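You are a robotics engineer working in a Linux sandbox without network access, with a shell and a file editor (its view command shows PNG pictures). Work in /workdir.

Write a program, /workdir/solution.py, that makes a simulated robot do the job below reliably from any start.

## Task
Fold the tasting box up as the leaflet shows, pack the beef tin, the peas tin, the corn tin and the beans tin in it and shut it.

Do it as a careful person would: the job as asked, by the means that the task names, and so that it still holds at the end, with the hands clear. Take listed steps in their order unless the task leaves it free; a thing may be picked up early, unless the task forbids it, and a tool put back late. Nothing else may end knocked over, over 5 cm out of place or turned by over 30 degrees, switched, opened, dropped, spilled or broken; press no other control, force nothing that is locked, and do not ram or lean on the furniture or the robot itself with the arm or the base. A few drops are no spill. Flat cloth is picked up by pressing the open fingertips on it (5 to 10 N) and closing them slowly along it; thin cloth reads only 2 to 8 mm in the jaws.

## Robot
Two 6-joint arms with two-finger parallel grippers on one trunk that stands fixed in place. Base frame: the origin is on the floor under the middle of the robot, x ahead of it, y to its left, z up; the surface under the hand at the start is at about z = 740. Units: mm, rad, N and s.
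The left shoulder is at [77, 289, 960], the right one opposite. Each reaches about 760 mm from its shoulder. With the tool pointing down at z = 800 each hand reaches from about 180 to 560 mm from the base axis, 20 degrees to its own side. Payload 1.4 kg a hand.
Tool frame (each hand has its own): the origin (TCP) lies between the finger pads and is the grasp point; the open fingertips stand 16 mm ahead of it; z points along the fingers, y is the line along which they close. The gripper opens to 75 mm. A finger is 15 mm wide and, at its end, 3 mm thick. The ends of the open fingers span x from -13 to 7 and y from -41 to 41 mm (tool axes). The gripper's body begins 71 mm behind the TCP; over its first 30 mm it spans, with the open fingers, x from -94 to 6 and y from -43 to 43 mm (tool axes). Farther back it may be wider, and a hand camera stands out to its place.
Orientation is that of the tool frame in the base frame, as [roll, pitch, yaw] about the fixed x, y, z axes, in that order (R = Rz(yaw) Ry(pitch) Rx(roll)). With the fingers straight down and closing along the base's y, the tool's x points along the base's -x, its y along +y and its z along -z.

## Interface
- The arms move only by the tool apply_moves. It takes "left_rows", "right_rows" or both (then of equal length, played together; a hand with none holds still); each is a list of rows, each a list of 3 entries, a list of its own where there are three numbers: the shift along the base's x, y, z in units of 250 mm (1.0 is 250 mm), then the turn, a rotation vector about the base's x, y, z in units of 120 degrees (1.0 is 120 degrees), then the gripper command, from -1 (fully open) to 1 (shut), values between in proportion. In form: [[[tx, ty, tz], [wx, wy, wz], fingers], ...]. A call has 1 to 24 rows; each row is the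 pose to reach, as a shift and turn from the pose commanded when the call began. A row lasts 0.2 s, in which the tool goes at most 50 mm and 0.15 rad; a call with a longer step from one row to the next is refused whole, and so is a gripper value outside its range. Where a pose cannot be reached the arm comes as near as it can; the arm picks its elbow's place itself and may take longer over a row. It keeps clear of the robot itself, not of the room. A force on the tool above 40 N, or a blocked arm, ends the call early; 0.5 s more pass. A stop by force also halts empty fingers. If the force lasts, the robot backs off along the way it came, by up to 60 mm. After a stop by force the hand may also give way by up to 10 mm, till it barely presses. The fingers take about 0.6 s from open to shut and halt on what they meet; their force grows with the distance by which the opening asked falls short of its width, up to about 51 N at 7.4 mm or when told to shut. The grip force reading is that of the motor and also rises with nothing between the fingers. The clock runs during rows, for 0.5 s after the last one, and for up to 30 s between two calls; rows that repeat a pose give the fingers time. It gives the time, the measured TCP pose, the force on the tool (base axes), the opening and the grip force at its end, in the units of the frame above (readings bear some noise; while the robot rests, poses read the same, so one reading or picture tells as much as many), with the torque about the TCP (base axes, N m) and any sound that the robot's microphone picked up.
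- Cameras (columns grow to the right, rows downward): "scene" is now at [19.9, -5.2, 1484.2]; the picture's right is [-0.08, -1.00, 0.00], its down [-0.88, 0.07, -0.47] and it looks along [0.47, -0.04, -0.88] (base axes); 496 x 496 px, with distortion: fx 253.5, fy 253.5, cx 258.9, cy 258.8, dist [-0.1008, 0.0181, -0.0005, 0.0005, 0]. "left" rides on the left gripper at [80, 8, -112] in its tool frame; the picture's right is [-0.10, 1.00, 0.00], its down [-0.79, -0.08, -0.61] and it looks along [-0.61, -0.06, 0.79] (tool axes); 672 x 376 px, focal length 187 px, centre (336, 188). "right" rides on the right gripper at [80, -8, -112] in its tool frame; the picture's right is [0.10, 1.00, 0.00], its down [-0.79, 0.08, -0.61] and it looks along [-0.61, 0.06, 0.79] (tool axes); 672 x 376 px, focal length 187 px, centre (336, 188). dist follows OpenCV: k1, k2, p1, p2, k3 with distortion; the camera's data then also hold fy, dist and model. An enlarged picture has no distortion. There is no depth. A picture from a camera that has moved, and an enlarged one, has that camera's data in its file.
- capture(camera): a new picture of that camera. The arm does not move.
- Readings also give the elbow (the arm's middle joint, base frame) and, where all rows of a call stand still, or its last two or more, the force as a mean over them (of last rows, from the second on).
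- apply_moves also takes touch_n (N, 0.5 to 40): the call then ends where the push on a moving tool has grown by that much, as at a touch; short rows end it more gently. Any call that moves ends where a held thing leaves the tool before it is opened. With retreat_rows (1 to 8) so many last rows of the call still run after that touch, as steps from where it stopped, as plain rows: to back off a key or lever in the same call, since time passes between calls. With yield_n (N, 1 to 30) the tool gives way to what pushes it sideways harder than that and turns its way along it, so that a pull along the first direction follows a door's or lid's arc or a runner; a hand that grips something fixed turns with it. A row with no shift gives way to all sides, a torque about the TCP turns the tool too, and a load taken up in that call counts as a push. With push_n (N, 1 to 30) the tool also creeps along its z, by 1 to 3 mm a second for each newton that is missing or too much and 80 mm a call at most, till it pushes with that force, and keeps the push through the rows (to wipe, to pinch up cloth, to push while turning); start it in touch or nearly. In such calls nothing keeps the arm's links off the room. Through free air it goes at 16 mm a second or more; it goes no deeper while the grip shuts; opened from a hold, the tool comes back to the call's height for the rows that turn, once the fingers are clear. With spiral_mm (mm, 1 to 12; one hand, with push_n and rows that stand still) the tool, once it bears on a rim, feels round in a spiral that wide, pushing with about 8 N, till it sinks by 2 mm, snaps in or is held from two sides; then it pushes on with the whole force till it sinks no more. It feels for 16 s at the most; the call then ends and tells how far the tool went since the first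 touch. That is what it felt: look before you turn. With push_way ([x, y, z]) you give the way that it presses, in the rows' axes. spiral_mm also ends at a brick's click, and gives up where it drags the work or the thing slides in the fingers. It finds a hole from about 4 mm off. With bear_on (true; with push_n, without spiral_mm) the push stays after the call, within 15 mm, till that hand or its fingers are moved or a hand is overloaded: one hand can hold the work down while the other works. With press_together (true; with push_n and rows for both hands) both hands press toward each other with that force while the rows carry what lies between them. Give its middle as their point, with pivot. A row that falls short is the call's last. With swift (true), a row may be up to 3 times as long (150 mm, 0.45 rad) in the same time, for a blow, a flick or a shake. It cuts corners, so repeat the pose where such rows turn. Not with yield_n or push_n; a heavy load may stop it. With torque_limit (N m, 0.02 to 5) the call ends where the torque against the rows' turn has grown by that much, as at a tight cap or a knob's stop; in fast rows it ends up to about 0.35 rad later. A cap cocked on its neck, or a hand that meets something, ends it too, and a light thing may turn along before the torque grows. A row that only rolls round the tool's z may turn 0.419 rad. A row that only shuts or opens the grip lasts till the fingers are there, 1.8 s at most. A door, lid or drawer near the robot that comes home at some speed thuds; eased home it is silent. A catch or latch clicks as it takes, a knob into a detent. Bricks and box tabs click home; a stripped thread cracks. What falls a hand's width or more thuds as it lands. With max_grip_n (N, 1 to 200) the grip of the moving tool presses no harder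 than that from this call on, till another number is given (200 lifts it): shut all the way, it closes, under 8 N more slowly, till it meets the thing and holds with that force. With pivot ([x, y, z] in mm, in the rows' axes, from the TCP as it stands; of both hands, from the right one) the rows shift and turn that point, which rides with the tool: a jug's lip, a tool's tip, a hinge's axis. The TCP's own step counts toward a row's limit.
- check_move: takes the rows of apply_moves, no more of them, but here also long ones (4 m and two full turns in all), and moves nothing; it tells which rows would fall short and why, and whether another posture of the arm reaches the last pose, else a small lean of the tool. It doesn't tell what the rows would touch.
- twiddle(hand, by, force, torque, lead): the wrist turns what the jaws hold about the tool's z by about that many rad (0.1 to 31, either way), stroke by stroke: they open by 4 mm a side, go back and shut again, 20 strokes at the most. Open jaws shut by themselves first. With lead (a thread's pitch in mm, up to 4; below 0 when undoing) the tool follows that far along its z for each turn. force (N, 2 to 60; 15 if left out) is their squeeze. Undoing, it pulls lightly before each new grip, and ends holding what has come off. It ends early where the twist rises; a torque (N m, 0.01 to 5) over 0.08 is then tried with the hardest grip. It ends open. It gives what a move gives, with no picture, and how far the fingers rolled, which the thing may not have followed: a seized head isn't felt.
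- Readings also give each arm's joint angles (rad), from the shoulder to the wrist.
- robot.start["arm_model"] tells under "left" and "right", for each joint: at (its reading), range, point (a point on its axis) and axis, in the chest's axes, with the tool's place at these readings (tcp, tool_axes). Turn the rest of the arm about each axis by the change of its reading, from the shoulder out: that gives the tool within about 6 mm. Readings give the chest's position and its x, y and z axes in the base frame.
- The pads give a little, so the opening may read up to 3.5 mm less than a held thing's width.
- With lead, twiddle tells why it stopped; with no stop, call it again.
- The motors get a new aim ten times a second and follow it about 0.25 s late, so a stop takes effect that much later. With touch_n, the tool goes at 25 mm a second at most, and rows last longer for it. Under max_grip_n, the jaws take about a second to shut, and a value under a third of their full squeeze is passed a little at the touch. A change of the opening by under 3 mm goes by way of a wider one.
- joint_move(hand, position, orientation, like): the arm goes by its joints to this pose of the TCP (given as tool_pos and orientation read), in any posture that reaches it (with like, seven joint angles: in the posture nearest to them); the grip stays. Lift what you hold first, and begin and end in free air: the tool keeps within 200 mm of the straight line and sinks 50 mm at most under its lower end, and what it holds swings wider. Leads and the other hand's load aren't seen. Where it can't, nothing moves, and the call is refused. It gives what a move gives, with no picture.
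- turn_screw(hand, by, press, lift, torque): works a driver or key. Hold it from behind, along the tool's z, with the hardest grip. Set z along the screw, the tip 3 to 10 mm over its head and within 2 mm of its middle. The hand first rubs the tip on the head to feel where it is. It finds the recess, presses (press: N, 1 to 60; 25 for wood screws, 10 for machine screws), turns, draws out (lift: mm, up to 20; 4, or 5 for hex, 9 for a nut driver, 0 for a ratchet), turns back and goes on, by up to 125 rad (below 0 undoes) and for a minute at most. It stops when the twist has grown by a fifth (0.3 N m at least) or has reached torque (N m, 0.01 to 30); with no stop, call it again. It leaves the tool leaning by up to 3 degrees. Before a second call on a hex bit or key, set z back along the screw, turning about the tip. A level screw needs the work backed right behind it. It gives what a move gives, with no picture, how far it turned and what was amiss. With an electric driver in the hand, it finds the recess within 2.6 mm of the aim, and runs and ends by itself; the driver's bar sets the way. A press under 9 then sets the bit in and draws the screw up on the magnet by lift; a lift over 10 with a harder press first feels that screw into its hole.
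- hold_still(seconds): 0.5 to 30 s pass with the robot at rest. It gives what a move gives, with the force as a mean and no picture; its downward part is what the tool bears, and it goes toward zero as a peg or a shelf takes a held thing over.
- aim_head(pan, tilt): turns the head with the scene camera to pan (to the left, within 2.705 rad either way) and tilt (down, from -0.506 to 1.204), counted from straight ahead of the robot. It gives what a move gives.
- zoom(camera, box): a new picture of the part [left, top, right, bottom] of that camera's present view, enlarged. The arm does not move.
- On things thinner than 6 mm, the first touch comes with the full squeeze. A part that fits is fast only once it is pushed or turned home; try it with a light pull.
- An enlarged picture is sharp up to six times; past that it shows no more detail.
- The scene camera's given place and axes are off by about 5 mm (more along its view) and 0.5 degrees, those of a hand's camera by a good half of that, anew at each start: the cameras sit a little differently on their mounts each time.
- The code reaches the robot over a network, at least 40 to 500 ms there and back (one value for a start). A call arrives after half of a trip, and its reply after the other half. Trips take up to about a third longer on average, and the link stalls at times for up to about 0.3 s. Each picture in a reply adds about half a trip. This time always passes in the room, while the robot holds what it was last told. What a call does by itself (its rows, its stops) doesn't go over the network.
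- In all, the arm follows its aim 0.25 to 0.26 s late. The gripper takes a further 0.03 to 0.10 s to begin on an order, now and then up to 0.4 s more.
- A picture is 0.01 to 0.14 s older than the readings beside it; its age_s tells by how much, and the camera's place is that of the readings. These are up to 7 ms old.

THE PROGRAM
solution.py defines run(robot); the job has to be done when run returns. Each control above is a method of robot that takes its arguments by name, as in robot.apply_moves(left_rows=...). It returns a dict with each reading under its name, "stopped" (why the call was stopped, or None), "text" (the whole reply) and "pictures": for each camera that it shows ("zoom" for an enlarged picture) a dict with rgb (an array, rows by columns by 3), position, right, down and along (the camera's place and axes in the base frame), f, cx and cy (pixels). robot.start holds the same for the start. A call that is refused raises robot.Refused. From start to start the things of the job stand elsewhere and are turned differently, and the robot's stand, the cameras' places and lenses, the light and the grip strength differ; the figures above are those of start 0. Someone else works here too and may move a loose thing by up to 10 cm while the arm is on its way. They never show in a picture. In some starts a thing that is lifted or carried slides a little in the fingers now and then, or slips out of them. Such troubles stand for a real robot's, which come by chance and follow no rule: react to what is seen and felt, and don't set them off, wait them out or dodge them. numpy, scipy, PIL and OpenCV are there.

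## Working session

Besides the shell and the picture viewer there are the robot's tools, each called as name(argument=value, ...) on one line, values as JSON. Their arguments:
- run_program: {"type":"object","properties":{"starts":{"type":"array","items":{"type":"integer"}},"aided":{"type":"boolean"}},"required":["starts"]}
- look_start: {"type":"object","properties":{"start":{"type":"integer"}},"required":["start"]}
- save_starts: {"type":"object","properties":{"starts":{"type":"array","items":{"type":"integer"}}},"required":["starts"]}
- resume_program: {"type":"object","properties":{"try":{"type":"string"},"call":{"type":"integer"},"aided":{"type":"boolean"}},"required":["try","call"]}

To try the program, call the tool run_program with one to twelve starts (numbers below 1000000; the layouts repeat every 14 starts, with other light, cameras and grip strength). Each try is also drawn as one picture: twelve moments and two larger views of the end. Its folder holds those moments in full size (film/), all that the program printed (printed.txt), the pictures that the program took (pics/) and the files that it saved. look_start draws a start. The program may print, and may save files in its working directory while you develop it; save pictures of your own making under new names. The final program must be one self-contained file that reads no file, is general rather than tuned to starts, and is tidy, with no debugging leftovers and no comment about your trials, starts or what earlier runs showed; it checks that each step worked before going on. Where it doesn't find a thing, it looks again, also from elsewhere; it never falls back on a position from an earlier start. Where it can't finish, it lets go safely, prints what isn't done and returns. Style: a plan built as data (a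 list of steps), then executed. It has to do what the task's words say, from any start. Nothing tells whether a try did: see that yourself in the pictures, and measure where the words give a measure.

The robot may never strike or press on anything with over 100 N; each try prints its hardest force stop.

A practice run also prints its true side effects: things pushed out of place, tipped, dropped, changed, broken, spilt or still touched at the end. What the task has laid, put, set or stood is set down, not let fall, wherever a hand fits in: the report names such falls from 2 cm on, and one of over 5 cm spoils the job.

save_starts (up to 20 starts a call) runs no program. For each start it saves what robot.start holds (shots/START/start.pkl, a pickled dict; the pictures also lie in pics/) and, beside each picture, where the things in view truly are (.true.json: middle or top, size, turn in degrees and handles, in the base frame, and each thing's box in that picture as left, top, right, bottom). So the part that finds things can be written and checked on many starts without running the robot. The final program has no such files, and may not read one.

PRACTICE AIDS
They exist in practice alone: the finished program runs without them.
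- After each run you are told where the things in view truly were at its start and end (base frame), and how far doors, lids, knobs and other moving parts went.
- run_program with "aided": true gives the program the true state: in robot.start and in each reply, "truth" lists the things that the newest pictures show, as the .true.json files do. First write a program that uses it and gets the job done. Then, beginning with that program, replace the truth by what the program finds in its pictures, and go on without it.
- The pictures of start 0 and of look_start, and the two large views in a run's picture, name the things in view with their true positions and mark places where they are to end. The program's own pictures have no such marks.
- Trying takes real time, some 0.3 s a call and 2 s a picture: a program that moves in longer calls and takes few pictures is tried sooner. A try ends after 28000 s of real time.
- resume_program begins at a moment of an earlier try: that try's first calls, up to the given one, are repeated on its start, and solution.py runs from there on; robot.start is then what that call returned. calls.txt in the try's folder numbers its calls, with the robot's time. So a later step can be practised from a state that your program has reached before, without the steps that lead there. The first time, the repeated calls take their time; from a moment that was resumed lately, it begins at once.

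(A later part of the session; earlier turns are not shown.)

run_program(starts=[0,1,2,3,4,6,7,8,9,11,12,13], aided=true)

```text
start 0: the program ran to its end; ended at 1095 s after 921 calls; force stops 0; side effects: none; picture: runs/071_start0/film.png
truly, at the start (base frame, mm): tasting box middle [467.0, -88.0, 741.0], turned -124.0 degrees; beef tin middle [390.0, 220.0, 750.0], turned 71.0 degrees; tasting box inside top [469.0, -89.0, 743.0], turned -124.0 degrees; peas tin middle [533.0, 219.0, 750.0], turned 160.0 degrees; corn tin middle [274.0, -228.0, 750.0], turned -139.0 degrees; beans tin middle [407.0, -279.0, 750.0], turned -158.0 degrees; tasting box right front ear middle [323.0, -124.0, 741.0], turned to -0.0 degrees (shut 90.0, open 0.0); tasting box right side middle [406.0, -180.0, 741.0], turned to 0.0 degrees (shut 90.0, open 0.0); tasting box inner wall middle [342.0, -4.0, 741.0], turned to 0.0 degrees (shut 90.0, open 0.0); tasting box front wall middle [386.0, -34.0, 741.0], turned to -0.0 degrees (shut 90.0, open 0.0); tasting box wall top middle [364.0, -19.0, 741.0], turned to -0.0 degrees (shut 90.0, open 0.0); tasting box left front ear middle [445.0, 59.0, 741.0], turned to -0.0 degrees (shut 90.0, open 0.0); tasting box right back ear middle [487.0, -234.0, 741.0], turned to 0.0 degrees (shut 90.0, open 0.0); tasting box back wall middle [549.0, -143.0, 741.0], turned to -0.0 degrees (shut 90.0, open 0.0); tasting box left side middle [529.0, 3.0, 741.0], turned to 0.0 degrees (shut 90.0, open 0.0); tasting box right lid wing middle [573.0, -279.0, 741.0], turned to 0.0 degrees (shut 90.0, open 0.0)
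truly, at the end (base frame, mm): tasting box middle [351.0, -39.0, 742.0], turned -81.0 degrees; beef tin middle [390.0, 220.0, 750.0], turned 71.0 degrees; tasting box inside top [352.0, -38.0, 743.0], turned -81.0 degrees; peas tin middle [495.0, 276.0, 750.0], turned 167.0 degrees; corn tin middle [329.0, -363.0, 750.0], turned -173.0 degrees; beans tin middle [407.0, -279.0, 750.0], turned -158.0 degrees; tasting box right side middle [364.0, -124.0, 765.0], turned to 90.1 degrees (shut 90.0, open 0.0); tasting box wall top middle [281.0, -49.0, 789.0], turned to 89.8 degrees (shut 90.0, open 0.0); cup bracket middle [559.0, -655.0, 744.0], turned -90.0 degrees; catch beaker middle [616.0, -540.0, 779.0], turned -90.0 degrees; tasting box front wall middle [277.0, -50.0, 765.0], turned to 89.4 degrees (shut 90.0, open 0.0); tasting box inner wall middle [284.0, -49.0, 765.0], turned to 89.3 degrees (shut 90.0, open 0.0); tasting box right back ear middle [428.0, -88.0, 765.0], turned to 92.9 degrees (shut 90.0, open 0.0); tasting box left side middle [338.0, 47.0, 765.0], turned to 89.2 degrees (shut 90.0, open 0.0)
truly, parts that move: tasting box right front ear turns from 90 (shut) to 0 (open) degrees: -0 at the start, -54.1 to 134.8 on the way, 89.6 at the end; tasting box right side turns from 90 (shut) to 0 (open) degrees: 0 at the start, 0 to 153.9 on the way, 90.1 at the end; tasting box inner wall turns from 90 (shut) to 0 (open) degrees: 0 at the start, 0 to 100.5 on the way, 89.3 at the end; tasting box front wall turns from 90 (shut) to 0 (open) degrees: -0 at the start, -0 to 90.7 on the way, 89.4 at the end; tasting box wall top turns from 90 (shut) to 0 (open) degrees: -0 at the start, -0 to 96.3 on the way, 89.8 at the end; tasting box left front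 ear turns from 90 (shut) to 0 (open) degrees: -0 at the start, -27.9 to 132.8 on the way, 89.6 at the end; tasting box right back ear turns from 90 (shut) to 0 (open) degrees: 0 at the start, -54.1 to 172 on the way, 92.9 at the end; tasting box back wall turns from 90 (shut) to 0 (open) degrees: -0 at the start, -1.5 to 14.4 on the way, -0.2 at the end
fold the lid's left wing: stopped in row 8 (right hand): the arm was blocked; the commanded pose is now the measured one
while withdrawing: stopped in row 15 (right hand): the arm was blocked; the commanded pose is now the measured one
fold the lid's left wing: stopped in row 5 (right hand): the arm was blocked; the commanded pose is now the measured one
while withdrawing: stopped in row 15 (right hand): the arm was blocked; the commanded pose is now the measured one
fold the lid's left wing: stopped in row 17 (right hand): the arm was blocked; the commanded pose is now the measured one
Not done: fold the lid's left wing; raise the back wall; fold the tuck flap; pack the beef tin; pack the peas tin; pack the corn tin; pack the beans tin; shut the lid

start 1: the program ran to its end; ended at 1400 s after 1323 calls; force stops 0; side effects: none; picture: runs/071_start1/film.png
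truly, at the start (base frame, mm): tasting box middle [331.0, -46.0, 741.0], turned -88.0 degrees; beef tin middle [201.0, 180.0, 750.0], turned -178.0 degrees; tasting box inside top [333.0, -46.0, 743.0], turned -88.0 degrees; peas tin middle [455.0, 154.0, 750.0], turned 141.0 degrees; corn tin middle [505.0, -322.0, 750.0], turned -162.0 degrees; beans tin middle [352.0, -255.0, 750.0], turned 107.0 degrees; tasting box left front ear middle [227.0, 60.0, 741.0], turned to -0.0 degrees (shut 90.0, open 0.0); tasting box left side middle [327.0, 64.0, 741.0], turned to 0.0 degrees (shut 90.0, open 0.0); tasting box front wall middle [233.0, -50.0, 741.0], turned to -0.0 degrees (shut 90.0, open 0.0); tasting box wall top middle [207.0, -51.0, 741.0], turned to -0.0 degrees (shut 90.0, open 0.0); tasting box inner wall middle [180.0, -52.0, 741.0], turned to 0.0 degrees (shut 90.0, open 0.0); tasting box right side middle [335.0, -156.0, 741.0], turned to 0.0 degrees (shut 90.0, open 0.0); tasting box left back ear middle [424.0, 68.0, 741.0], turned to 0.0 degrees (shut 90.0, open 0.0); tasting box right front ear middle [235.0, -160.0, 741.0], turned to -0.0 degrees (shut 90.0, open 0.0); tasting box back wall middle [429.0, -42.0, 741.0], turned to -0.0 degrees (shut 90.0, open 0.0); tasting box right back ear middle [432.0, -152.0, 741.0], turned to 0.0 degrees (shut 90.0, open 0.0)
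truly, at the end (base frame, mm): tasting box middle [360.0, -7.0, 741.0], turned -87.0 degrees; beef tin middle [404.0, 30.0, 753.0], turned 94.0 degrees; tasting box inside top [362.0, -7.0, 743.0], turned -87.0 degrees; peas tin middle [351.0, 10.0, 753.0], turned 91.0 degrees; corn tin middle [404.0, -44.0, 753.0], turned -89.0 degrees; beans tin middle [344.0, -56.0, 753.0], turned -89.0 degrees; catch beaker middle [566.0, -540.0, 779.0], turned -90.0 degrees; cup bracket middle [509.0, -655.0, 744.0], turned -90.0 degrees; tasting box right side middle [364.0, -94.0, 765.0], turned to 88.8 degrees (shut 90.0, open 0.0); tasting box left side middle [356.0, 79.0, 765.0], turned to 90.6 degrees (shut 90.0, open 0.0); tasting box left lid wing middle [499.0, 80.0, 835.0], turned to 92.2 degrees (shut 90.0, open 0.0); tasting box right lid wing middle [507.0, -82.0, 835.0], turned to 91.6 degrees (shut 90.0, open 0.0); tasting box right back ear middle [434.0, -65.0, 766.0], turned to 89.3 degrees (shut 90.0, open 0.0); tasting box wall top middle [289.0, -11.0, 789.0], turned to 81.3 degrees (shut 90.0, open 0.0); tasting box left back ear middle [430.0, 56.0, 765.0], turned to 86.4 degrees (shut 90.0, open 0.0); stand leg middle [681.0, -520.0, 813.0], turned 90.0 degrees
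truly, parts that move: tasting box left front ear turns from 90 (shut) to 0 (open) degrees: -0 at the start, -29.3 to 133.8 on the way, 89.6 at the end; tasting box left side turns from 90 (shut) to 0 (open) degrees: 0 at the start, -0.1 to 147.4 on the way, 90.6 at the end; tasting box front wall turns from 90 (shut) to 0 (open) degrees: -0 at the start, -0 to 90.7 on the way, 89.5 at the end; tasting box wall top turns from 90 (shut) to 0 (open) degrees: -0 at the start, -0 to 93.7 on the way, 81.3 at the end; tasting box inner wall turns from 90 (shut) to 0 (open) degrees: 0 at the start, 0 to 108.7 on the way, 97.7 at the end; tasting box right side turns from 90 (shut) to 0 (open) degrees: 0 at the start, 0 to 152.5 on the way, 88.8 at the end; tasting box left back ear turns from 90 (shut) to 0 (open) degrees: 0 at the start, -29.3 to 172 on the way, 86.4 at the end; tasting box right front ear turns from 90 (shut) to 0 (open) degrees: -0 at the start, -48.5 to 134.8 on the way, 89.6 at the end
shut the lid: the lid has slipped off the finger
shut the lid: the lid has slipped off the finger
Not done: shut the lid

start 2: the program ran to its end; ended at 1343 s after 1211 calls; force stops 0; side effects: none; picture: runs/071_start2/film.png
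truly, at the start (base frame, mm): tasting box middle [469.0, 47.0, 741.0], turned -73.0 degrees; beef tin middle [424.0, 276.0, 750.0], turned -141.0 degrees; tasting box inside top [470.0, 48.0, 743.0], turned -73.0 degrees; peas tin middle [556.0, 457.0, 750.0], turned 115.0 degrees; corn tin middle [488.0, -162.0, 750.0], turned -126.0 degrees; beans tin middle [650.0, -127.0, 750.0], turned -62.0 degrees; tasting box left side middle [436.0, 152.0, 741.0], turned to 0.0 degrees (shut 90.0, open 0.0); tasting box left front ear middle [341.0, 123.0, 741.0], turned to -0.0 degrees (shut 90.0, open 0.0); tasting box left back ear middle [529.0, 181.0, 741.0], turned to 0.0 degrees (shut 90.0, open 0.0); tasting box front wall middle [375.0, 18.0, 741.0], turned to -0.0 degrees (shut 90.0, open 0.0); tasting box wall top middle [350.0, 10.0, 741.0], turned to -0.0 degrees (shut 90.0, open 0.0); tasting box inner wall middle [324.0, 2.0, 741.0], turned to 0.0 degrees (shut 90.0, open 0.0); tasting box back wall middle [562.0, 76.0, 741.0], turned to -0.0 degrees (shut 90.0, open 0.0); tasting box left lid wing middle [624.0, 200.0, 741.0], turned to 0.0 degrees (shut 90.0, open 0.0); tasting box lid middle [650.0, 104.0, 741.0], turned to 0.0 degrees (shut 90.0, open 0.0); tasting box right side middle [502.0, -58.0, 741.0], turned to 0.0 degrees (shut 90.0, open 0.0)
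truly, at the end (base frame, mm): tasting box middle [354.0, 2.0, 741.0], turned -88.0 degrees; beef tin middle [391.0, 39.0, 753.0], turned 91.0 degrees; tasting box inside top [356.0, 2.0, 743.0], turned -88.0 degrees; peas tin middle [326.0, 40.0, 753.0], turned 91.0 degrees; corn tin middle [390.0, -34.0, 753.0], turned -90.0 degrees; beans tin middle [327.0, -37.0, 753.0], turned 90.0 degrees; tasting box right side middle [357.0, -85.0, 765.0], turned to 89.6 degrees (shut 90.0, open 0.0); tasting box left side middle [352.0, 88.0, 765.0], turned to 89.1 degrees (shut 90.0, open 0.0); cup bracket middle [609.0, -555.0, 744.0], turned -90.0 degrees; tasting box left lid wing middle [472.0, 86.0, 847.0], turned to 95.1 degrees (shut 90.0, open 0.0); tasting box right lid wing middle [477.0, -76.0, 847.0], turned to 91.5 degrees (shut 90.0, open 0.0); tasting box right back ear middle [427.0, -56.0, 765.0], turned to 90.0 degrees (shut 90.0, open 0.0); catch beaker middle [666.0, -440.0, 779.0], turned -90.0 degrees; tasting box left back ear middle [423.0, 64.0, 765.0], turned to 90.1 degrees (shut 90.0, open 0.0)
truly, parts that move: tasting box left side turns from 90 (shut) to 0 (open) degrees: 0 at the start, -0.1 to 145.9 on the way, 89.1 at the end; tasting box left front ear turns from 90 (shut) to 0 (open) degrees: -0 at the start, -26.1 to 133 on the way, 89.6 at the end; tasting box left back ear turns from 90 (shut) to 0 (open) degrees: 0 at the start, -26.1 to 172 on the way, 90.1 at the end; tasting box front wall turns from 90 (shut) to 0 (open) degrees: -0 at the start, -0 to 90.7 on the way, 89.4 at the end; tasting box wall top turns from 90 (shut) to 0 (open) degrees: -0 at the start, -0 to 94.5 on the way, 88.3 at the end; tasting box inner wall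 turns from 90 (shut) to 0 (open) degrees: 0 at the start, 0 to 107.4 on the way, 90.8 at the end; tasting box back wall turns from 90 (shut) to 0 (open) degrees: -0 at the start, -1.4 to 87 on the way, 42.9 at the end; tasting box left lid wing turns from 90 (shut) to 0 (open) degrees: 0 at the start, 0 to 172 on the way, 95.1 at the end
shut the lid: the lid has slipped off the finger
shut the lid: the lid has slipped off the finger
shut the lid: the lid has slipped off the finger
Not done: shut the lid

start 3: the program ran to its end; ended at 995 s after 680 calls; force stops 0; side effects: none; picture: runs/071_start3/film.png
truly, at the start (base frame, mm): tasting box middle [362.0, 69.0, 741.0], turned -96.0 degrees; beef tin middle [397.0, 423.0, 750.0], turned -14.0 degrees; tasting box inside top [364.0, 69.0, 743.0], turned -96.0 degrees; peas tin middle [481.0, 334.0, 750.0], turned -24.0 degrees; corn tin middle [393.0, -199.0, 750.0], turned 69.0 degrees; beans tin middle [522.0, -176.0, 750.0], turned -7.0 degrees; tasting box right front ear middle [252.0, -30.0, 741.0], turned to -0.0 degrees (shut 90.0, open 0.0); tasting box right side middle [351.0, -41.0, 741.0], turned to 0.0 degrees (shut 90.0, open 0.0); tasting box front wall middle [265.0, 79.0, 741.0], turned to -0.0 degrees (shut 90.0, open 0.0); tasting box wall top middle [238.0, 81.0, 741.0], turned to -0.0 degrees (shut 90.0, open 0.0); tasting box inner wall middle [212.0, 84.0, 741.0], turned to -0.0 degrees (shut 90.0, open 0.0); tasting box left front ear middle [274.0, 188.0, 741.0], turned to -0.0 degrees (shut 90.0, open 0.0); tasting box left side middle [374.0, 178.0, 741.0], turned to 0.0 degrees (shut 90.0, open 0.0); tasting box right back ear middle [448.0, -50.0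, 741.0], turned to 0.0 degrees (shut 90.0, open 0.0); tasting box left back ear middle [470.0, 168.0, 741.0], turned to 0.0 degrees (shut 90.0, open 0.0); tasting box back wall middle [460.0, 59.0, 741.0], turned to -0.0 degrees (shut 90.0, open 0.0)
truly, at the end (base frame, mm): tasting box middle [409.0, -6.0, 741.0], turned -89.0 degrees; beef tin middle [397.0, 423.0, 750.0], turned -14.0 degrees; tasting box inside top [410.0, -6.0, 743.0], turned -89.0 degrees; peas tin middle [481.0, 334.0, 750.0], turned -24.0 degrees; corn tin middle [392.0, -238.0, 750.0], turned 62.0 degrees; beans tin middle [507.0, -261.0, 750.0], turned -18.0 degrees; cup bracket middle [559.0, -555.0, 744.0], turned -90.0 degrees; catch beaker middle [616.0, -440.0, 779.0], turned -90.0 degrees; tasting box right front ear middle [329.0, -73.0, 772.0], turned to 71.1 degrees (shut 90.0, open 0.0); tasting box left front ear middle [328.0, 62.0, 773.0], turned to 70.3 degrees (shut 90.0, open 0.0); tasting box left side middle [408.0, 89.0, 764.0], turned to 71.0 degrees (shut 90.0, open 0.0); tasting box right side middle [410.0, -99.0, 764.0], turned to 73.8 degrees (shut 90.0, open 0.0)
truly, parts that move: tasting box right front ear turns from 90 (shut) to 0 (open) degrees: -0 at the start, -21.9 to 134.9 on the way, 71.1 at the end; tasting box right side turns from 90 (shut) to 0 (open) degrees: 0 at the start, -0.1 to 144.5 on the way, 73.8 at the end; tasting box front wall turns from 90 (shut) to 0 (open) degrees: -0 at the start, -0 to 87 on the way, 42.4 at the end; tasting box wall top turns from 90 (shut) to 0 (open) degrees: -0 at the start, -0 to 7.6 on the way, 1.3 at the end; tasting box inner wall turns from 90 (shut) to 0 (open) degrees: -0 at the start, -0 to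 6.4 on the way, 1.3 at the end; tasting box left front ear turns from 90 (shut) to 0 (open) degrees: -0 at the start, -37.1 to 133.6 on the way, 70.3 at the end; tasting box left side turns from 90 (shut) to 0 (open) degrees: 0 at the start, 0 to 149.4 on the way, 71 at the end; tasting box right back ear turns from 90 (shut) to 0 (open) degrees: 0 at the start, -21.9 to 172 on the way, 97.5 at the end
roll the inner wall down into its slots: a hand did not get where it was sent
roll the inner wall down into its slots: a hand did not get where it was sent
roll the inner wall down into its slots: a hand did not get where it was sent
Not done: roll the inner wall down into its slots; fold the lid's right wing; fold the lid's left wing; raise the back wall; fold the tuck flap; pack the beef tin; pack the peas tin; pack the corn tin; pack the beans tin; shut the lid

start 4: the program ran to its end; ended at 821 s after 720 calls; force stops 0; side effects: none; picture: runs/071_start4/film.png
truly, at the start (base frame, mm): tasting box middle [457.0, -46.0, 741.0], turned -125.0 degrees; beef tin middle [292.0, 147.0, 750.0], turned -72.0 degrees; tasting box inside top [459.0, -47.0, 743.0], turned -125.0 degrees; peas tin middle [520.0, 190.0, 750.0], turned 34.0 degrees; corn tin middle [252.0, -255.0, 750.0], turned 31.0 degrees; beans tin middle [458.0, -276.0, 750.0], turned -97.0 degrees; tasting box inner wall middle [333.0, 40.0, 741.0], turned to 0.0 degrees (shut 90.0, open 0.0); tasting box wall top middle [355.0, 25.0, 741.0], turned to -0.0 degrees (shut 90.0, open 0.0); tasting box front wall middle [377.0, 10.0, 741.0], turned to -0.0 degrees (shut 90.0, open 0.0); tasting box left front ear middle [438.0, 101.0, 741.0], turned to -0.0 degrees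 (shut 90.0, open 0.0); tasting box right front ear middle [312.0, -80.0, 741.0], turned to -0.0 degrees (shut 90.0, open 0.0); tasting box left side middle [520.0, 44.0, 741.0], turned to 0.0 degrees (shut 90.0, open 0.0); tasting box right side middle [394.0, -137.0, 741.0], turned to 0.0 degrees (shut 90.0, open 0.0); tasting box right back ear middle [475.0, -192.0, 741.0], turned to 0.0 degrees (shut 90.0, open 0.0); tasting box back wall middle [538.0, -102.0, 741.0], turned to -0.0 degrees (shut 90.0, open 0.0); tasting box left back ear middle [600.0, -11.0, 741.0], turned to 0.0 degrees (shut 90.0, open 0.0)
truly, at the end (base frame, mm): tasting box middle [411.0, -4.0, 741.0], turned -96.0 degrees; beef tin middle [335.0, 232.0, 750.0], turned -51.0 degrees; tasting box inside top [413.0, -4.0, 743.0], turned -96.0 degrees; peas tin middle [501.0, 232.0, 750.0], turned 39.0 degrees; corn tin middle [334.0, -244.0, 750.0], turned 20.0 degrees; beans tin middle [458.0, -276.0, 750.0], turned -97.0 degrees; tasting box left front ear middle [338.0, 73.0, 773.0], turned to 68.1 degrees (shut 90.0, open 0.0); cup bracket middle [559.0, -655.0, 744.0], turned -90.0 degrees; catch beaker middle [616.0, -540.0, 779.0], turned -90.0 degrees; tasting box right side middle [401.0, -97.0, 764.0], turned to 73.3 degrees (shut 90.0, open 0.0); tasting box left side middle [422.0, 90.0, 764.0], turned to 70.4 degrees (shut 90.0, open 0.0); tasting box right front ear middle [323.0, -62.0, 772.0], turned to 69.0 degrees (shut 90.0, open 0.0); tasting box inner wall middle [281.0, 10.0, 793.0], turned to 1.3 degrees (shut 90.0, open 0.0)
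truly, parts that move: tasting box inner wall turns from 90 (shut) to 0 (open) degrees: 0 at the start, 0 to 6.4 on the way, 1.3 at the end; tasting box wall top turns from 90 (shut) to 0 (open) degrees: -0 at the start, -0 to 7.6 on the way, 1.3 at the end; tasting box front wall turns from 90 (shut) to 0 (open) degrees: -0 at the start, -0 to 89 on the way, 41.5 at the end; tasting box left front ear turns from 90 (shut) to 0 (open) degrees: -0 at the start, -19.1 to 133.5 on the way, 68.1 at the end; tasting box right front ear turns from 90 (shut) to 0 (open) degrees: -0 at the start, -36.6 to 134.1 on the way, 69 at the end; tasting box left side turns from 90 (shut) to 0 (open) degrees: 0 at the start, 0 to 143.5 on the way, 70.4 at the end; tasting box right side turns from 90 (shut) to 0 (open) degrees: 0 at the start, 0 to 149.3 on the way, 73.3 at the end; tasting box right back ear turns from 90 (shut) to 0 (open) degrees: 0 at the start, -36.6 to 172 on the way, 94.9 at the end
fold up the right side: the finger has found nothing to press on
roll the inner wall down into its slots: a hand did not get where it was sent
roll the inner wall down into its slots: a hand did not get where it was sent
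roll the inner wall down into its slots: a hand did not get where it was sent
Not done: roll the inner wall down into its slots; fold the lid's right wing; fold the lid's left wing; raise the back wall; fold the tuck flap; pack the beef tin; pack the peas tin; pack the corn tin; pack the beans tin; shut the lid

start 6: the program ran to its end; ended at 701 s after 670 calls; force stops 0; side effects: none; picture: runs/071_start6/film.png
truly, at the start (base frame, mm): tasting box middle [378.0, -6.0, 741.0], turned -64.0 degrees; beef tin middle [325.0, 197.0, 750.0], turned -64.0 degrees; tasting box inside top [379.0, -5.0, 743.0], turned -64.0 degrees; peas tin middle [478.0, 287.0, 750.0], turned -142.0 degrees; corn tin middle [330.0, -266.0, 750.0], turned 105.0 degrees; beans tin middle [504.0, -197.0, 750.0], turned -30.0 degrees; tasting box left back ear middle [416.0, 136.0, 741.0], turned to 0.0 degrees (shut 90.0, open 0.0); tasting box left side middle [329.0, 93.0, 741.0], turned to 0.0 degrees (shut 90.0, open 0.0); tasting box right front ear middle [337.0, -149.0, 741.0], turned to -0.0 degrees (shut 90.0, open 0.0); tasting box front wall middle [290.0, -49.0, 741.0], turned to -0.0 degrees (shut 90.0, open 0.0); tasting box wall top middle [266.0, -61.0, 741.0], turned to -0.0 degrees (shut 90.0, open 0.0); tasting box inner wall middle [242.0, -73.0, 741.0], turned to 0.0 degrees (shut 90.0, open 0.0); tasting box right side middle [427.0, -105.0, 741.0], turned to 0.0 degrees (shut 90.0, open 0.0); tasting box left lid wing middle [507.0, 169.0, 741.0], turned to 0.0 degrees (shut 90.0, open 0.0); tasting box back wall middle [466.0, 37.0, 741.0], turned to -0.0 degrees (shut 90.0, open 0.0); tasting box left front ear middle [240.0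, 48.0, 741.0], turned to -0.0 degrees (shut 90.0, open 0.0)
truly, at the end (base frame, mm): tasting box middle [393.0, 6.0, 742.0], turned -85.0 degrees; beef tin middle [334.0, 245.0, 750.0], turned -53.0 degrees; tasting box inside top [395.0, 6.0, 743.0], turned -85.0 degrees; peas tin middle [478.0, 287.0, 750.0], turned -142.0 degrees; corn tin middle [330.0, -266.0, 750.0], turned 105.0 degrees; beans tin middle [501.0, -230.0, 750.0], turned -34.0 degrees; tasting box front wall middle [296.0, -3.0, 746.0], turned to 11.9 degrees (shut 90.0, open 0.0); tasting box wall top middle [270.0, -6.0, 752.0], turned to 1.2 degrees (shut 90.0, open 0.0); tasting box right front ear middle [318.0, -65.0, 769.0], turned to 67.9 degrees (shut 90.0, open 0.0); tasting box inner wall middle [244.0, -8.0, 758.0], turned to 1.1 degrees (shut 90.0, open 0.0); tasting box left front ear middle [304.0, 66.0, 772.0], turned to 66.5 degrees (shut 90.0, open 0.0); tasting box right side middle [401.0, -84.0, 765.0], turned to 80.4 degrees (shut 90.0, open 0.0); tasting box right back ear middle [466.0, -52.0, 769.0], turned to 96.4 degrees (shut 90.0, open 0.0); tasting box left side middle [384.0, 99.0, 764.0], turned to 71.7 degrees (shut 90.0, open 0.0); tasting box left back ear middle [456.0, 81.0, 772.0], turned to 91.8 degrees (shut 90.0, open 0.0); tasting box back wall middle [490.0, 15.0, 742.0], turned to -0.0 degrees (shut 90.0, open 0.0)
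truly, parts that move: tasting box left back ear turns from 90 (shut) to 0 (open) degrees: 0 at the start, -23.3 to 172 on the way, 91.8 at the end; tasting box left side turns from 90 (shut) to 0 (open) degrees: 0 at the start, 0 to 145.1 on the way, 71.7 at the end; tasting box right front ear turns from 90 (shut) to 0 (open) degrees: -0 at the start, -35.8 to 134.3 on the way, 67.9 at the end; tasting box front wall turns from 90 (shut) to 0 (open) degrees: -0 at the start, -0 to 41.9 on the way, 11.9 at the end; tasting box wall top turns from 90 (shut) to 0 (open) degrees: -0 at the start, -0 to 1.3 on the way, 1.2 at the end; tasting box inner wall turns from 90 (shut) to 0 (open) degrees: 0 at the start, 0 to 1.2 on the way, 1.1 at the end; tasting box right side turns from 90 (shut) to 0 (open) degrees: 0 at the start, 0 to 149 on the way, 80.4 at the end; tasting box left lid wing turns from 90 (shut) to 0 (open) degrees: 0 at the start, 0 to 1.3 on the way, 1.3 at the end
raise the front wall: a hand did not get where it was sent
while withdrawing: a hand did not get where it was sent
while withdrawing: a hand did not get where it was sent
while withdrawing: a hand did not get where it was sent
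raise the front wall: a hand did not get where it was sent
while withdrawing: a hand did not get where it was sent
while withdrawing: a hand did not get where it was sent
while withdrawing: a hand did not get where it was sent
raise the front wall: a hand did not get where it was sent
while withdrawing: a hand did not get where it was sent
while withdrawing: a hand did not get where it was sent
while withdrawing: a hand did not get where it was sent
Not done: raise the front wall; roll the inner wall down into its slots; fold the lid's right wing; fold the lid's left wing; raise the back wall; fold the tuck flap; pack the beef tin; pack the peas tin; pack the corn tin; pack the beans tin; shut the lid

start 7: the program ran to its end; ended at 1523 s after 1468 calls; force stops 0; side effects: none; picture: runs/071_start7/film.png
truly, at the start (base frame, mm): tasting box middle [300.0, 17.0, 741.0], turned -74.0 degrees; beef tin middle [255.0, 240.0, 750.0], turned -165.0 degrees; tasting box inside top [302.0, 17.0, 743.0], turned -74.0 degrees; peas tin middle [360.0, 355.0, 750.0], turned 27.0 degrees; corn tin middle [300.0, -200.0, 750.0], turned -30.0 degrees; beans tin middle [518.0, -156.0, 750.0], turned 48.0 degrees; tasting box right side middle [330.0, -89.0, 741.0], turned to 0.0 degrees (shut 90.0, open 0.0); tasting box left back ear middle [364.0, 149.0, 741.0], turned to 0.0 degrees (shut 90.0, open 0.0); tasting box left side middle [270.0, 123.0, 741.0], turned to 0.0 degrees (shut 90.0, open 0.0); tasting box right back ear middle [424.0, -62.0, 741.0], turned to 0.0 degrees (shut 90.0, open 0.0); tasting box right front ear middle [234.0, -116.0, 741.0], turned to -0.0 degrees (shut 90.0, open 0.0); tasting box left lid wing middle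 [459.0, 166.0, 741.0], turned to 0.0 degrees (shut 90.0, open 0.0); tasting box back wall middle [394.0, 44.0, 741.0], turned to -0.0 degrees (shut 90.0, open 0.0); tasting box front wall middle [206.0, -10.0, 741.0], turned to -0.0 degrees (shut 90.0, open 0.0); tasting box wall top middle [180.0, -17.0, 741.0], turned to -0.0 degrees (shut 90.0, open 0.0); tasting box lid middle [483.0, 69.0, 741.0], turned to 0.0 degrees (shut 90.0, open 0.0)
truly, at the end (base frame, mm): tasting box middle [356.0, 1.0, 741.0], turned -79.0 degrees; beef tin middle [384.0, 45.0, 753.0], turned 101.0 degrees; tasting box inside top [357.0, 2.0, 743.0], turned -79.0 degrees; peas tin middle [323.0, 36.0, 753.0], turned -79.0 degrees; corn tin middle [397.0, -29.0, 753.0], turned 99.0 degrees; beans tin middle [337.0, -41.0, 753.0], turned 100.0 degrees; cup bracket middle [509.0, -605.0, 744.0], turned -90.0 degrees; catch beaker middle [566.0, -490.0, 779.0], turned -90.0 degrees; tasting box left lid wing middle [436.0, 98.0, 850.0], turned to 99.6 degrees (shut 90.0, open 0.0); tasting box right side middle [372.0, -84.0, 765.0], turned to 89.0 degrees (shut 90.0, open 0.0); tasting box left side middle [339.0, 87.0, 765.0], turned to 89.0 degrees (shut 90.0, open 0.0); tasting box right lid wing middle [467.0, -60.0, 850.0], turned to 91.0 degrees (shut 90.0, open 0.0); tasting box left front ear middle [275.0, 44.0, 766.0], turned to 89.6 degrees (shut 90.0, open 0.0); tasting box left back ear middle [413.0, 74.0, 765.0], turned to 90.0 degrees (shut 90.0, open 0.0); tasting box wall top middle [286.0, -12.0, 789.0], turned to 86.1 degrees (shut 90.0, open 0.0); stand leg middle [681.0, -470.0, 813.0], turned 90.0 degrees
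truly, parts that move: tasting box right side turns from 90 (shut) to 0 (open) degrees: 0 at the start, 0 to 147.2 on the way, 89 at the end; tasting box left back ear turns from 90 (shut) to 0 (open) degrees: 0 at the start, -28.7 to 172.1 on the way, 90 at the end; tasting box left side turns from 90 (shut) to 0 (open) degrees: 0 at the start, -0.1 to 147.2 on the way, 89 at the end; tasting box right back ear turns from 90 (shut) to 0 (open) degrees: 0 at the start, -28.2 to 172 on the way, 90 at the end; tasting box right front ear turns from 90 (shut) to 0 (open) degrees: -0 at the start, -28.2 to 133.8 on the way, 89.6 at the end; tasting box left lid wing turns from 90 (shut) to 0 (open) degrees: 0 at the start, 0 to 172 on the way, 99.6 at the end; tasting box back wall turns from 90 (shut) to 0 (open) degrees: -0 at the start, -1.5 to 90.5 on the way, 48.3 at the end; tasting box front wall turns from 90 (shut) to 0 (open) degrees: -0 at the start, -0 to 90.7 on the way, 89.4 at the end
shut the lid: the lid has slipped off the finger
shut the lid: the lid has slipped off the finger
Not done: shut the lid

start 8: the program ran to its end; ended at 1700 s after 1381 calls; force stops 0; side effects: none; picture: runs/071_start8/film.png
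truly, at the start (base frame, mm): tasting box middle [424.0, 60.0, 741.0], turned -120.0 degrees; beef tin middle [556.0, 295.0, 750.0], turned -176.0 degrees; tasting box inside top [425.0, 59.0, 743.0], turned -120.0 degrees; peas tin middle [413.0, 386.0, 750.0], turned -164.0 degrees; corn tin middle [317.0, -182.0, 750.0], turned 77.0 degrees; beans tin middle [485.0, -217.0, 750.0], turned 159.0 degrees; tasting box right side middle [369.0, -36.0, 741.0], turned to 0.0 degrees (shut 90.0, open 0.0); tasting box right front ear middle [283.0, 14.0, 741.0], turned to -0.0 degrees (shut 90.0, open 0.0); tasting box right back ear middle [454.0, -84.0, 741.0], turned to 0.0 degrees (shut 90.0, open 0.0); tasting box front wall middle [339.0, 108.0, 741.0], turned to -0.0 degrees (shut 90.0, open 0.0); tasting box back wall middle [509.0, 11.0, 741.0], turned to -0.0 degrees (shut 90.0, open 0.0); tasting box wall top middle [316.0, 121.0, 741.0], turned to -0.0 degrees (shut 90.0, open 0.0); tasting box right lid wing middle [542.0, -123.0, 741.0], turned to 0.0 degrees (shut 90.0, open 0.0); tasting box inner wall middle [293.0, 135.0, 741.0], turned to 0.0 degrees (shut 90.0, open 0.0); tasting box lid middle [589.0, -35.0, 741.0], turned to 0.0 degrees (shut 90.0, open 0.0); tasting box left side middle [479.0, 155.0, 741.0], turned to 0.0 degrees (shut 90.0, open 0.0)
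truly, at the end (base frame, mm): tasting box middle [357.0, -15.0, 741.0], turned -76.0 degrees; beef tin middle [391.0, 26.0, 753.0], turned 104.0 degrees; tasting box inside top [359.0, -15.0, 743.0], turned -76.0 degrees; peas tin middle [326.0, 13.0, 753.0], turned 105.0 degrees; corn tin middle [406.0, -43.0, 753.0], turned 104.0 degrees; beans tin middle [340.0, -58.0, 753.0], turned -77.0 degrees; tasting box left lid wing middle [448.0, 89.0, 848.0], turned to 100.5 degrees (shut 90.0, open 0.0); tasting box right side middle [378.0, -99.0, 765.0], turned to 91.3 degrees (shut 90.0, open 0.0); tasting box left side middle [336.0, 69.0, 765.0], turned to 90.2 degrees (shut 90.0, open 0.0); cup bracket middle [609.0, -605.0, 744.0], turned -90.0 degrees; tasting box wall top middle [288.0, -33.0, 789.0], turned to 87.9 degrees (shut 90.0, open 0.0); tasting box left back ear middle [412.0, 60.0, 765.0], turned to 88.9 degrees (shut 90.0, open 0.0); tasting box front wall middle [285.0, -33.0, 765.0], turned to 89.4 degrees (shut 90.0, open 0.0); catch beaker middle [666.0, -490.0, 779.0], turned -90.0 degrees; tasting box inner wall middle [292.0, -32.0, 766.0], turned to 91.2 degrees (shut 90.0, open 0.0); tasting box right lid wing middle [487.0, -66.0, 848.0], turned to 92.6 degrees (shut 90.0, open 0.0)
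truly, parts that move: tasting box right side turns from 90 (shut) to 0 (open) degrees: 0 at the start, 0 to 147.3 on the way, 91.3 at the end; tasting box right front ear turns from 90 (shut) to 0 (open) degrees: -0 at the start, -29.2 to 133.6 on the way, 89.6 at the end; tasting box right back ear turns from 90 (shut) to 0 (open) degrees: 0 at the start, -29.1 to 172 on the way, 89.1 at the end; tasting box front wall turns from 90 (shut) to 0 (open) degrees: -0 at the start, -0.1 to 90.7 on the way, 89.4 at the end; tasting box back wall turns from 90 (shut) to 0 (open) degrees: -0 at the start, -1.4 to 90.5 on the way, 43.3 at the end; tasting box wall top turns from 90 (shut) to 0 (open) degrees: -0 at the start, -0.1 to 93.3 on the way, 87.9 at the end; tasting box right lid wing turns from 90 (shut) to 0 (open) degrees: 0 at the start, 0 to 172 on the way, 92.6 at the end; tasting box inner wall turns from 90 (shut) to 0 (open) degrees: 0 at the start, 0 to 109.1 on the way, 91.2 at the end
pack the corn tin: the tin has come down on something
shut the lid: the lid has slipped off the finger
shut the lid: the lid has slipped off the finger
shut the lid: the box is not seen in the shape it should have
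Not done: shut the lid

start 9: the program ran to its end; ended at 866 s after 732 calls; force stops 0; side effects: none; picture: runs/071_start9/film.png
truly, at the start (base frame, mm): tasting box middle [453.0, 103.0, 741.0], turned -79.0 degrees; beef tin middle [384.0, 313.0, 750.0], turned 84.0 degrees; tasting box inside top [455.0, 103.0, 743.0], turned -79.0 degrees; peas tin middle [579.0, 364.0, 750.0], turned 95.0 degrees; corn tin middle [381.0, -211.0, 750.0], turned 140.0 degrees; beans tin middle [677.0, -217.0, 750.0], turned -61.0 degrees; tasting box right front ear middle [375.0, -23.0, 741.0], turned to -0.0 degrees (shut 90.0, open 0.0); tasting box inner wall middle [305.0, 75.0, 741.0], turned to -0.0 degrees (shut 90.0, open 0.0); tasting box wall top middle [331.0, 80.0, 741.0], turned to -0.0 degrees (shut 90.0, open 0.0); tasting box left front ear middle [335.0, 193.0, 741.0], turned to -0.0 degrees (shut 90.0, open 0.0); tasting box front wall middle [357.0, 85.0, 741.0], turned to -0.0 degrees (shut 90.0, open 0.0); tasting box left side middle [433.0, 211.0, 741.0], turned to 0.0 degrees (shut 90.0, open 0.0); tasting box right side middle [473.0, -5.0, 741.0], turned to 0.0 degrees (shut 90.0, open 0.0); tasting box left back ear middle [529.0, 229.0, 741.0], turned to 0.0 degrees (shut 90.0, open 0.0); tasting box back wall middle [549.0, 121.0, 741.0], turned to -0.0 degrees (shut 90.0, open 0.0); tasting box right back ear middle [569.0, 13.0, 741.0], turned to 0.0 degrees (shut 90.0, open 0.0)
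truly, at the end (base frame, mm): tasting box middle [538.0, -15.0, 742.0], turned -86.0 degrees; beef tin middle [384.0, 313.0, 750.0], turned 84.0 degrees; tasting box inside top [540.0, -15.0, 743.0], turned -86.0 degrees; peas tin middle [490.0, 353.0, 750.0], turned 95.0 degrees; corn tin middle [380.0, -234.0, 750.0], turned 136.0 degrees; beans tin middle [497.0, -250.0, 750.0], turned -64.0 degrees; tasting box right front ear middle [462.0, -91.0, 773.0], turned to 68.1 degrees (shut 90.0, open 0.0)
truly, parts that move: tasting box right front ear turns from 90 (shut) to 0 (open) degrees: -0 at the start, -17.3 to 132.8 on the way, 68.1 at the end; tasting box inner wall turns from 90 (shut) to 0 (open) degrees: -0 at the start, -0 to 9 on the way, 1.3 at the end; tasting box wall top turns from 90 (shut) to 0 (open) degrees: -0 at the start, -0 to 10 on the way, 1.3 at the end; tasting box left front ear turns from 90 (shut) to 0 (open) degrees: -0 at the start, -30.7 to 132.8 on the way, 76.7 at the end; tasting box front wall turns from 90 (shut) to 0 (open) degrees: -0 at the start, -0 to 85.5 on the way, 38.7 at the end; tasting box left side turns from 90 (shut) to 0 (open) degrees: 0 at the start, 0 to 147.7 on the way, 82.2 at the end; tasting box right side turns from 90 (shut) to 0 (open) degrees: 0 at the start, -0.1 to 142.5 on the way, 68.8 at the end; tasting box left back ear turns from 90 (shut) to 0 (open) degrees: 0 at the start, -30.6 to 172.1 on the way, 92.1 at the end
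roll the inner wall down into its slots: the finger has missed the front flap
roll the inner wall down into its slots: the finger has missed the front flap
roll the inner wall down into its slots: the finger has missed the front flap
Not done: roll the inner wall down into its slots; fold the lid's right wing; fold the lid's left wing; raise the back wall; fold the tuck flap; pack the beef tin; pack the peas tin; pack the corn tin; pack the beans tin; shut the lid

start 11: the program ran to its end; ended at 1426 s after 1279 calls; force stops 0; side effects: none; picture: runs/071_start11/film.png
truly, at the start (base frame, mm): tasting box middle [395.0, 39.0, 741.0], turned -82.0 degrees; beef tin middle [345.0, 294.0, 750.0], turned 150.0 degrees; tasting box inside top [397.0, 39.0, 743.0], turned -82.0 degrees; peas tin middle [326.0, 390.0, 750.0], turned -31.0 degrees; corn tin middle [265.0, -170.0, 750.0], turned -110.0 degrees; beans tin middle [465.0, -142.0, 750.0], turned 1.0 degrees; tasting box left side middle [380.0, 148.0, 741.0], turned to 0.0 degrees (shut 90.0, open 0.0); tasting box right front ear middle [311.0, -84.0, 741.0], turned to -0.0 degrees (shut 90.0, open 0.0); tasting box inner wall middle [245.0, 18.0, 741.0], turned to 0.0 degrees (shut 90.0, open 0.0); tasting box wall top middle [272.0, 22.0, 741.0], turned to -0.0 degrees (shut 90.0, open 0.0); tasting box front wall middle [298.0, 26.0, 741.0], turned to -0.0 degrees (shut 90.0, open 0.0); tasting box left back ear middle [477.0, 161.0, 741.0], turned to 0.0 degrees (shut 90.0, open 0.0); tasting box left front ear middle [281.0, 134.0, 741.0], turned to -0.0 degrees (shut 90.0, open 0.0); tasting box right side middle [410.0, -71.0, 741.0], turned to 0.0 degrees (shut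 90.0, open 0.0); tasting box left lid wing middle [573.0, 163.0, 741.0], turned to 0.0 degrees (shut 90.0, open 0.0); tasting box back wall middle [492.0, 52.0, 741.0], turned to -0.0 degrees (shut 90.0, open 0.0)
truly, at the end (base frame, mm): tasting box middle [361.0, -5.0, 741.0], turned -89.0 degrees; beef tin middle [399.0, 35.0, 753.0], turned 91.0 degrees; tasting box inside top [363.0, -5.0, 743.0], turned -89.0 degrees; peas tin middle [335.0, 32.0, 753.0], turned -89.0 degrees; corn tin middle [399.0, -39.0, 753.0], turned -90.0 degrees; beans tin middle [335.0, -43.0, 753.0], turned 90.0 degrees; cup bracket middle [559.0, -555.0, 744.0], turned -90.0 degrees; tasting box right side middle [362.0, -91.0, 765.0], turned to 89.0 degrees (shut 90.0, open 0.0); catch beaker middle [616.0, -440.0, 779.0], turned -90.0 degrees; tasting box left side middle [360.0, 82.0, 765.0], turned to 89.0 degrees (shut 90.0, open 0.0); tasting box right lid wing middle [492.0, -84.0, 844.0], turned to 91.1 degrees (shut 90.0, open 0.0); tasting box left lid wing middle [489.0, 78.0, 844.0], turned to 95.8 degrees (shut 90.0, open 0.0); tasting box right back ear middle [433.0, -64.0, 765.0], turned to 90.0 degrees (shut 90.0, open 0.0)
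truly, parts that move: tasting box left side turns from 90 (shut) to 0 (open) degrees: 0 at the start, -0.1 to 144.4 on the way, 89 at the end; tasting box right front ear turns from 90 (shut) to 0 (open) degrees: -0 at the start, -28.7 to 131.5 on the way, 89.6 at the end; tasting box inner wall turns from 90 (shut) to 0 (open) degrees: 0 at the start, 0 to 109.9 on the way, 92.6 at the end; tasting box wall top turns from 90 (shut) to 0 (open) degrees: -0 at the start, -0 to 91.2 on the way, 86.5 at the end; tasting box front wall turns from 90 (shut) to 0 (open) degrees: -0 at the start, -0.1 to 90.7 on the way, 89.4 at the end; tasting box left back ear turns from 90 (shut) to 0 (open) degrees: 0 at the start, -21.2 to 172 on the way, 90 at the end; tasting box left front ear turns from 90 (shut) to 0 (open) degrees: -0 at the start, -21.2 to 131.6 on the way, 89.6 at the end; tasting box right side turns from 90 (shut) to 0 (open) degrees: 0 at the start, 0 to 147.3 on the way, 89 at the end
raise the front wall: a hand did not get where it was sent
raise the front wall: a hand did not get where it was sent
pack the peas tin: stopped in row 13 (left hand): the held thing left the tool; the commanded pose is now the measured one
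shut the lid: the lid has slipped off the finger
shut the lid: the lid has slipped off the finger
shut the lid: the lid has slipped off the finger
Not done: shut the lid

start 12: the program ran to its end; ended at 881 s after 667 calls; force stops 0; side effects: none; picture: runs/071_start12/film.png
truly, at the start (base frame, mm): tasting box middle [359.0, -40.0, 741.0], turned -122.0 degrees; beef tin middle [302.0, 225.0, 750.0], turned 123.0 degrees; tasting box inside top [361.0, -41.0, 743.0], turned -122.0 degrees; peas tin middle [208.0, 166.0, 750.0], turned -20.0 degrees; corn tin middle [252.0, -241.0, 750.0], turned -32.0 degrees; beans tin middle [357.0, -262.0, 750.0], turned 116.0 degrees; tasting box left front ear middle [332.0, 106.0, 741.0], turned to -0.0 degrees (shut 90.0, open 0.0); tasting box wall top middle [253.0, 25.0, 741.0], turned to -0.0 degrees (shut 90.0, open 0.0); tasting box front wall middle [276.0, 11.0, 741.0], turned to -0.0 degrees (shut 90.0, open 0.0); tasting box inner wall middle [231.0, 39.0, 741.0], turned to 0.0 degrees (shut 90.0, open 0.0); tasting box left side middle [417.0, 53.0, 741.0], turned to 0.0 degrees (shut 90.0, open 0.0); tasting box right side middle [302.0, -134.0, 741.0], turned to 0.0 degrees (shut 90.0, open 0.0); tasting box right back ear middle [384.0, -185.0, 741.0], turned to 0.0 degrees (shut 90.0, open 0.0); tasting box right front ear middle [217.0, -82.0, 741.0], turned to -0.0 degrees (shut 90.0, open 0.0); tasting box left back ear middle [500.0, 2.0, 741.0], turned to 0.0 degrees (shut 90.0, open 0.0); tasting box back wall middle [443.0, -92.0, 741.0], turned to -0.0 degrees (shut 90.0, open 0.0)
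truly, at the end (base frame, mm): tasting box middle [405.0, -16.0, 742.0], turned -94.0 degrees; beef tin middle [330.0, 230.0, 750.0], turned 126.0 degrees; tasting box inside top [407.0, -16.0, 743.0], turned -94.0 degrees; peas tin middle [313.0, 392.0, 750.0], turned 45.0 degrees; corn tin middle [337.0, -380.0, 750.0], turned -66.0 degrees; beans tin middle [357.0, -262.0, 750.0], turned 116.0 degrees; catch beaker middle [566.0, -540.0, 779.0], turned -90.0 degrees; cup bracket middle [509.0, -655.0, 744.0], turned -90.0 degrees; tasting box left front ear middle [328.0, 57.0, 772.0], turned to 67.9 degrees (shut 90.0, open 0.0); tasting box right side middle [399.0, -105.0, 765.0], turned to 84.2 degrees (shut 90.0, open 0.0); tasting box right front ear middle [321.0, -72.0, 768.0], turned to 70.9 degrees (shut 90.0, open 0.0); tasting box left side middle [411.0, 77.0, 764.0], turned to 73.5 degrees (shut 90.0, open 0.0)
truly, parts that move: tasting box left front ear turns from 90 (shut) to 0 (open) degrees: -0 at the start, -31.2 to 130.8 on the way, 67.9 at the end; tasting box wall top turns from 90 (shut) to 0 (open) degrees: -0 at the start, -0.1 to 2.9 on the way, 1.3 at the end; tasting box front wall turns from 90 (shut) to 0 (open) degrees: -0 at the start, -0 to 44.3 on the way, 19.3 at the end; tasting box inner wall turns from 90 (shut) to 0 (open) degrees: 0 at the start, 0 to 1.4 on the way, 1.2 at the end; tasting box left side turns from 90 (shut) to 0 (open) degrees: 0 at the start, -0.1 to 147.8 on the way, 73.5 at the end; tasting box right side turns from 90 (shut) to 0 (open) degrees: 0 at the start, 0 to 153.7 on the way, 84.2 at the end; tasting box right back ear turns from 90 (shut) to 0 (open) degrees: 0 at the start, -54.1 to 172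 on the way, 93.4 at the end; tasting box right front ear turns from 90 (shut) to 0 (open) degrees: -0 at the start, -54.1 to 135.4 on the way, 70.9 at the end
raise the front wall: a hand did not get where it was sent
while withdrawing: a hand did not get where it was sent
while withdrawing: a hand did not get where it was sent
while withdrawing: a hand did not get where it was sent
raise the front wall: a hand did not get where it was sent
while withdrawing: a hand did not get where it was sent
while withdrawing: a hand did not get where it was sent
while withdrawing: a hand did not get where it was sent
raise the front wall: a hand did not get where it was sent
Not done: raise the front wall; roll the inner wall down into its slots; fold the lid's right wing; fold the lid's left wing; raise the back wall; fold the tuck flap; pack the beef tin; pack the peas tin; pack the corn tin; pack the beans tin; shut the lid

start 13: the program ran to its end; ended at 1848 s after 1269 calls; force stops 0; side effects: none; picture: runs/071_start13/film.png
truly, at the start (base frame, mm): tasting box middle [389.0, 119.0, 741.0], turned -105.0 degrees; beef tin middle [508.0, 312.0, 750.0], turned 40.0 degrees; tasting box inside top [391.0, 118.0, 743.0], turned -105.0 degrees; peas tin middle [366.0, 428.0, 750.0], turned -174.0 degrees; corn tin middle [270.0, -157.0, 750.0], turned 98.0 degrees; beans tin middle [354.0, -122.0, 750.0], turned 0.0 degrees; tasting box right front ear middle [265.0, 38.0, 741.0], turned to -0.0 degrees (shut 90.0, open 0.0); tasting box right side middle [361.0, 12.0, 741.0], turned to 0.0 degrees (shut 90.0, open 0.0); tasting box left front ear middle [320.0, 251.0, 741.0], turned to -0.0 degrees (shut 90.0, open 0.0); tasting box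 left side middle [417.0, 225.0, 741.0], turned to 0.0 degrees (shut 90.0, open 0.0); tasting box right back ear middle [455.0, -12.0, 741.0], turned to 0.0 degrees (shut 90.0, open 0.0); tasting box front wall middle [295.0, 144.0, 741.0], turned to -0.0 degrees (shut 90.0, open 0.0); tasting box wall top middle [269.0, 150.0, 741.0], turned to -0.0 degrees (shut 90.0, open 0.0); tasting box inner wall middle [243.0, 157.0, 741.0], turned to 0.0 degrees (shut 90.0, open 0.0); tasting box left back ear middle [511.0, 201.0, 741.0], turned to 0.0 degrees (shut 90.0, open 0.0); tasting box back wall middle [484.0, 94.0, 741.0], turned to -0.0 degrees (shut 90.0, open 0.0)
truly, at the end (base frame, mm): tasting box middle [356.0, -8.0, 741.0], turned -90.0 degrees; beef tin middle [398.0, 28.0, 753.0], turned -90.0 degrees; tasting box inside top [358.0, -8.0, 743.0], turned -90.0 degrees; peas tin middle [332.0, 30.0, 753.0], turned 91.0 degrees; corn tin middle [395.0, -46.0, 753.0], turned 88.0 degrees; beans tin middle [330.0, -46.0, 753.0], turned 89.0 degrees; cup bracket middle [559.0, -555.0, 744.0], turned -90.0 degrees; tasting box right side middle [356.0, -94.0, 765.0], turned to 91.6 degrees (shut 90.0, open 0.0); catch beaker middle [616.0, -440.0, 779.0], turned -90.0 degrees; tasting box left side middle [356.0, 78.0, 765.0], turned to 90.3 degrees (shut 90.0, open 0.0); tasting box right lid wing middle [494.0, -89.0, 841.0], turned to 91.4 degrees (shut 90.0, open 0.0); tasting box right back ear middle [427.0, -67.0, 764.0], turned to 90.0 degrees (shut 90.0, open 0.0); tasting box left lid wing middle [494.0, 72.0, 841.0], turned to 99.0 degrees (shut 90.0, open 0.0)
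truly, parts that move: tasting box right front ear turns from 90 (shut) to 0 (open) degrees: -0 at the start, -28 to 133.8 on the way, 89.6 at the end; tasting box right side turns from 90 (shut) to 0 (open) degrees: 0 at the start, -0.1 to 146.9 on the way, 91.6 at the end; tasting box left front ear turns from 90 (shut) to 0 (open) degrees: -0 at the start, -51.5 to 136.4 on the way, 89.6 at the end; tasting box left side turns from 90 (shut) to 0 (open) degrees: 0 at the start, 0 to 153 on the way, 90.3 at the end; tasting box right back ear turns from 90 (shut) to 0 (open) degrees: 0 at the start, -28 to 172 on the way, 90 at the end; tasting box front wall turns from 90 (shut) to 0 (open) degrees: -0 at the start, -0 to 90.7 on the way, 89.4 at the end; tasting box wall top turns from 90 (shut) to 0 (open) degrees: -0 at the start, -0 to 96.5 on the way, 88.9 at the end; tasting box inner wall turns from 90 (shut) to 0 (open) degrees: 0 at the start, 0 to 112.2 on the way, 90.3 at the end
raise the front wall: a hand did not get where it was sent
pack the corn tin: the tin has come down on something
shut the lid: the lid has slipped off the finger
shut the lid: a hand did not get where it was sent
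shut the lid: the lid has slipped off the finger
Not done: shut the lid
```

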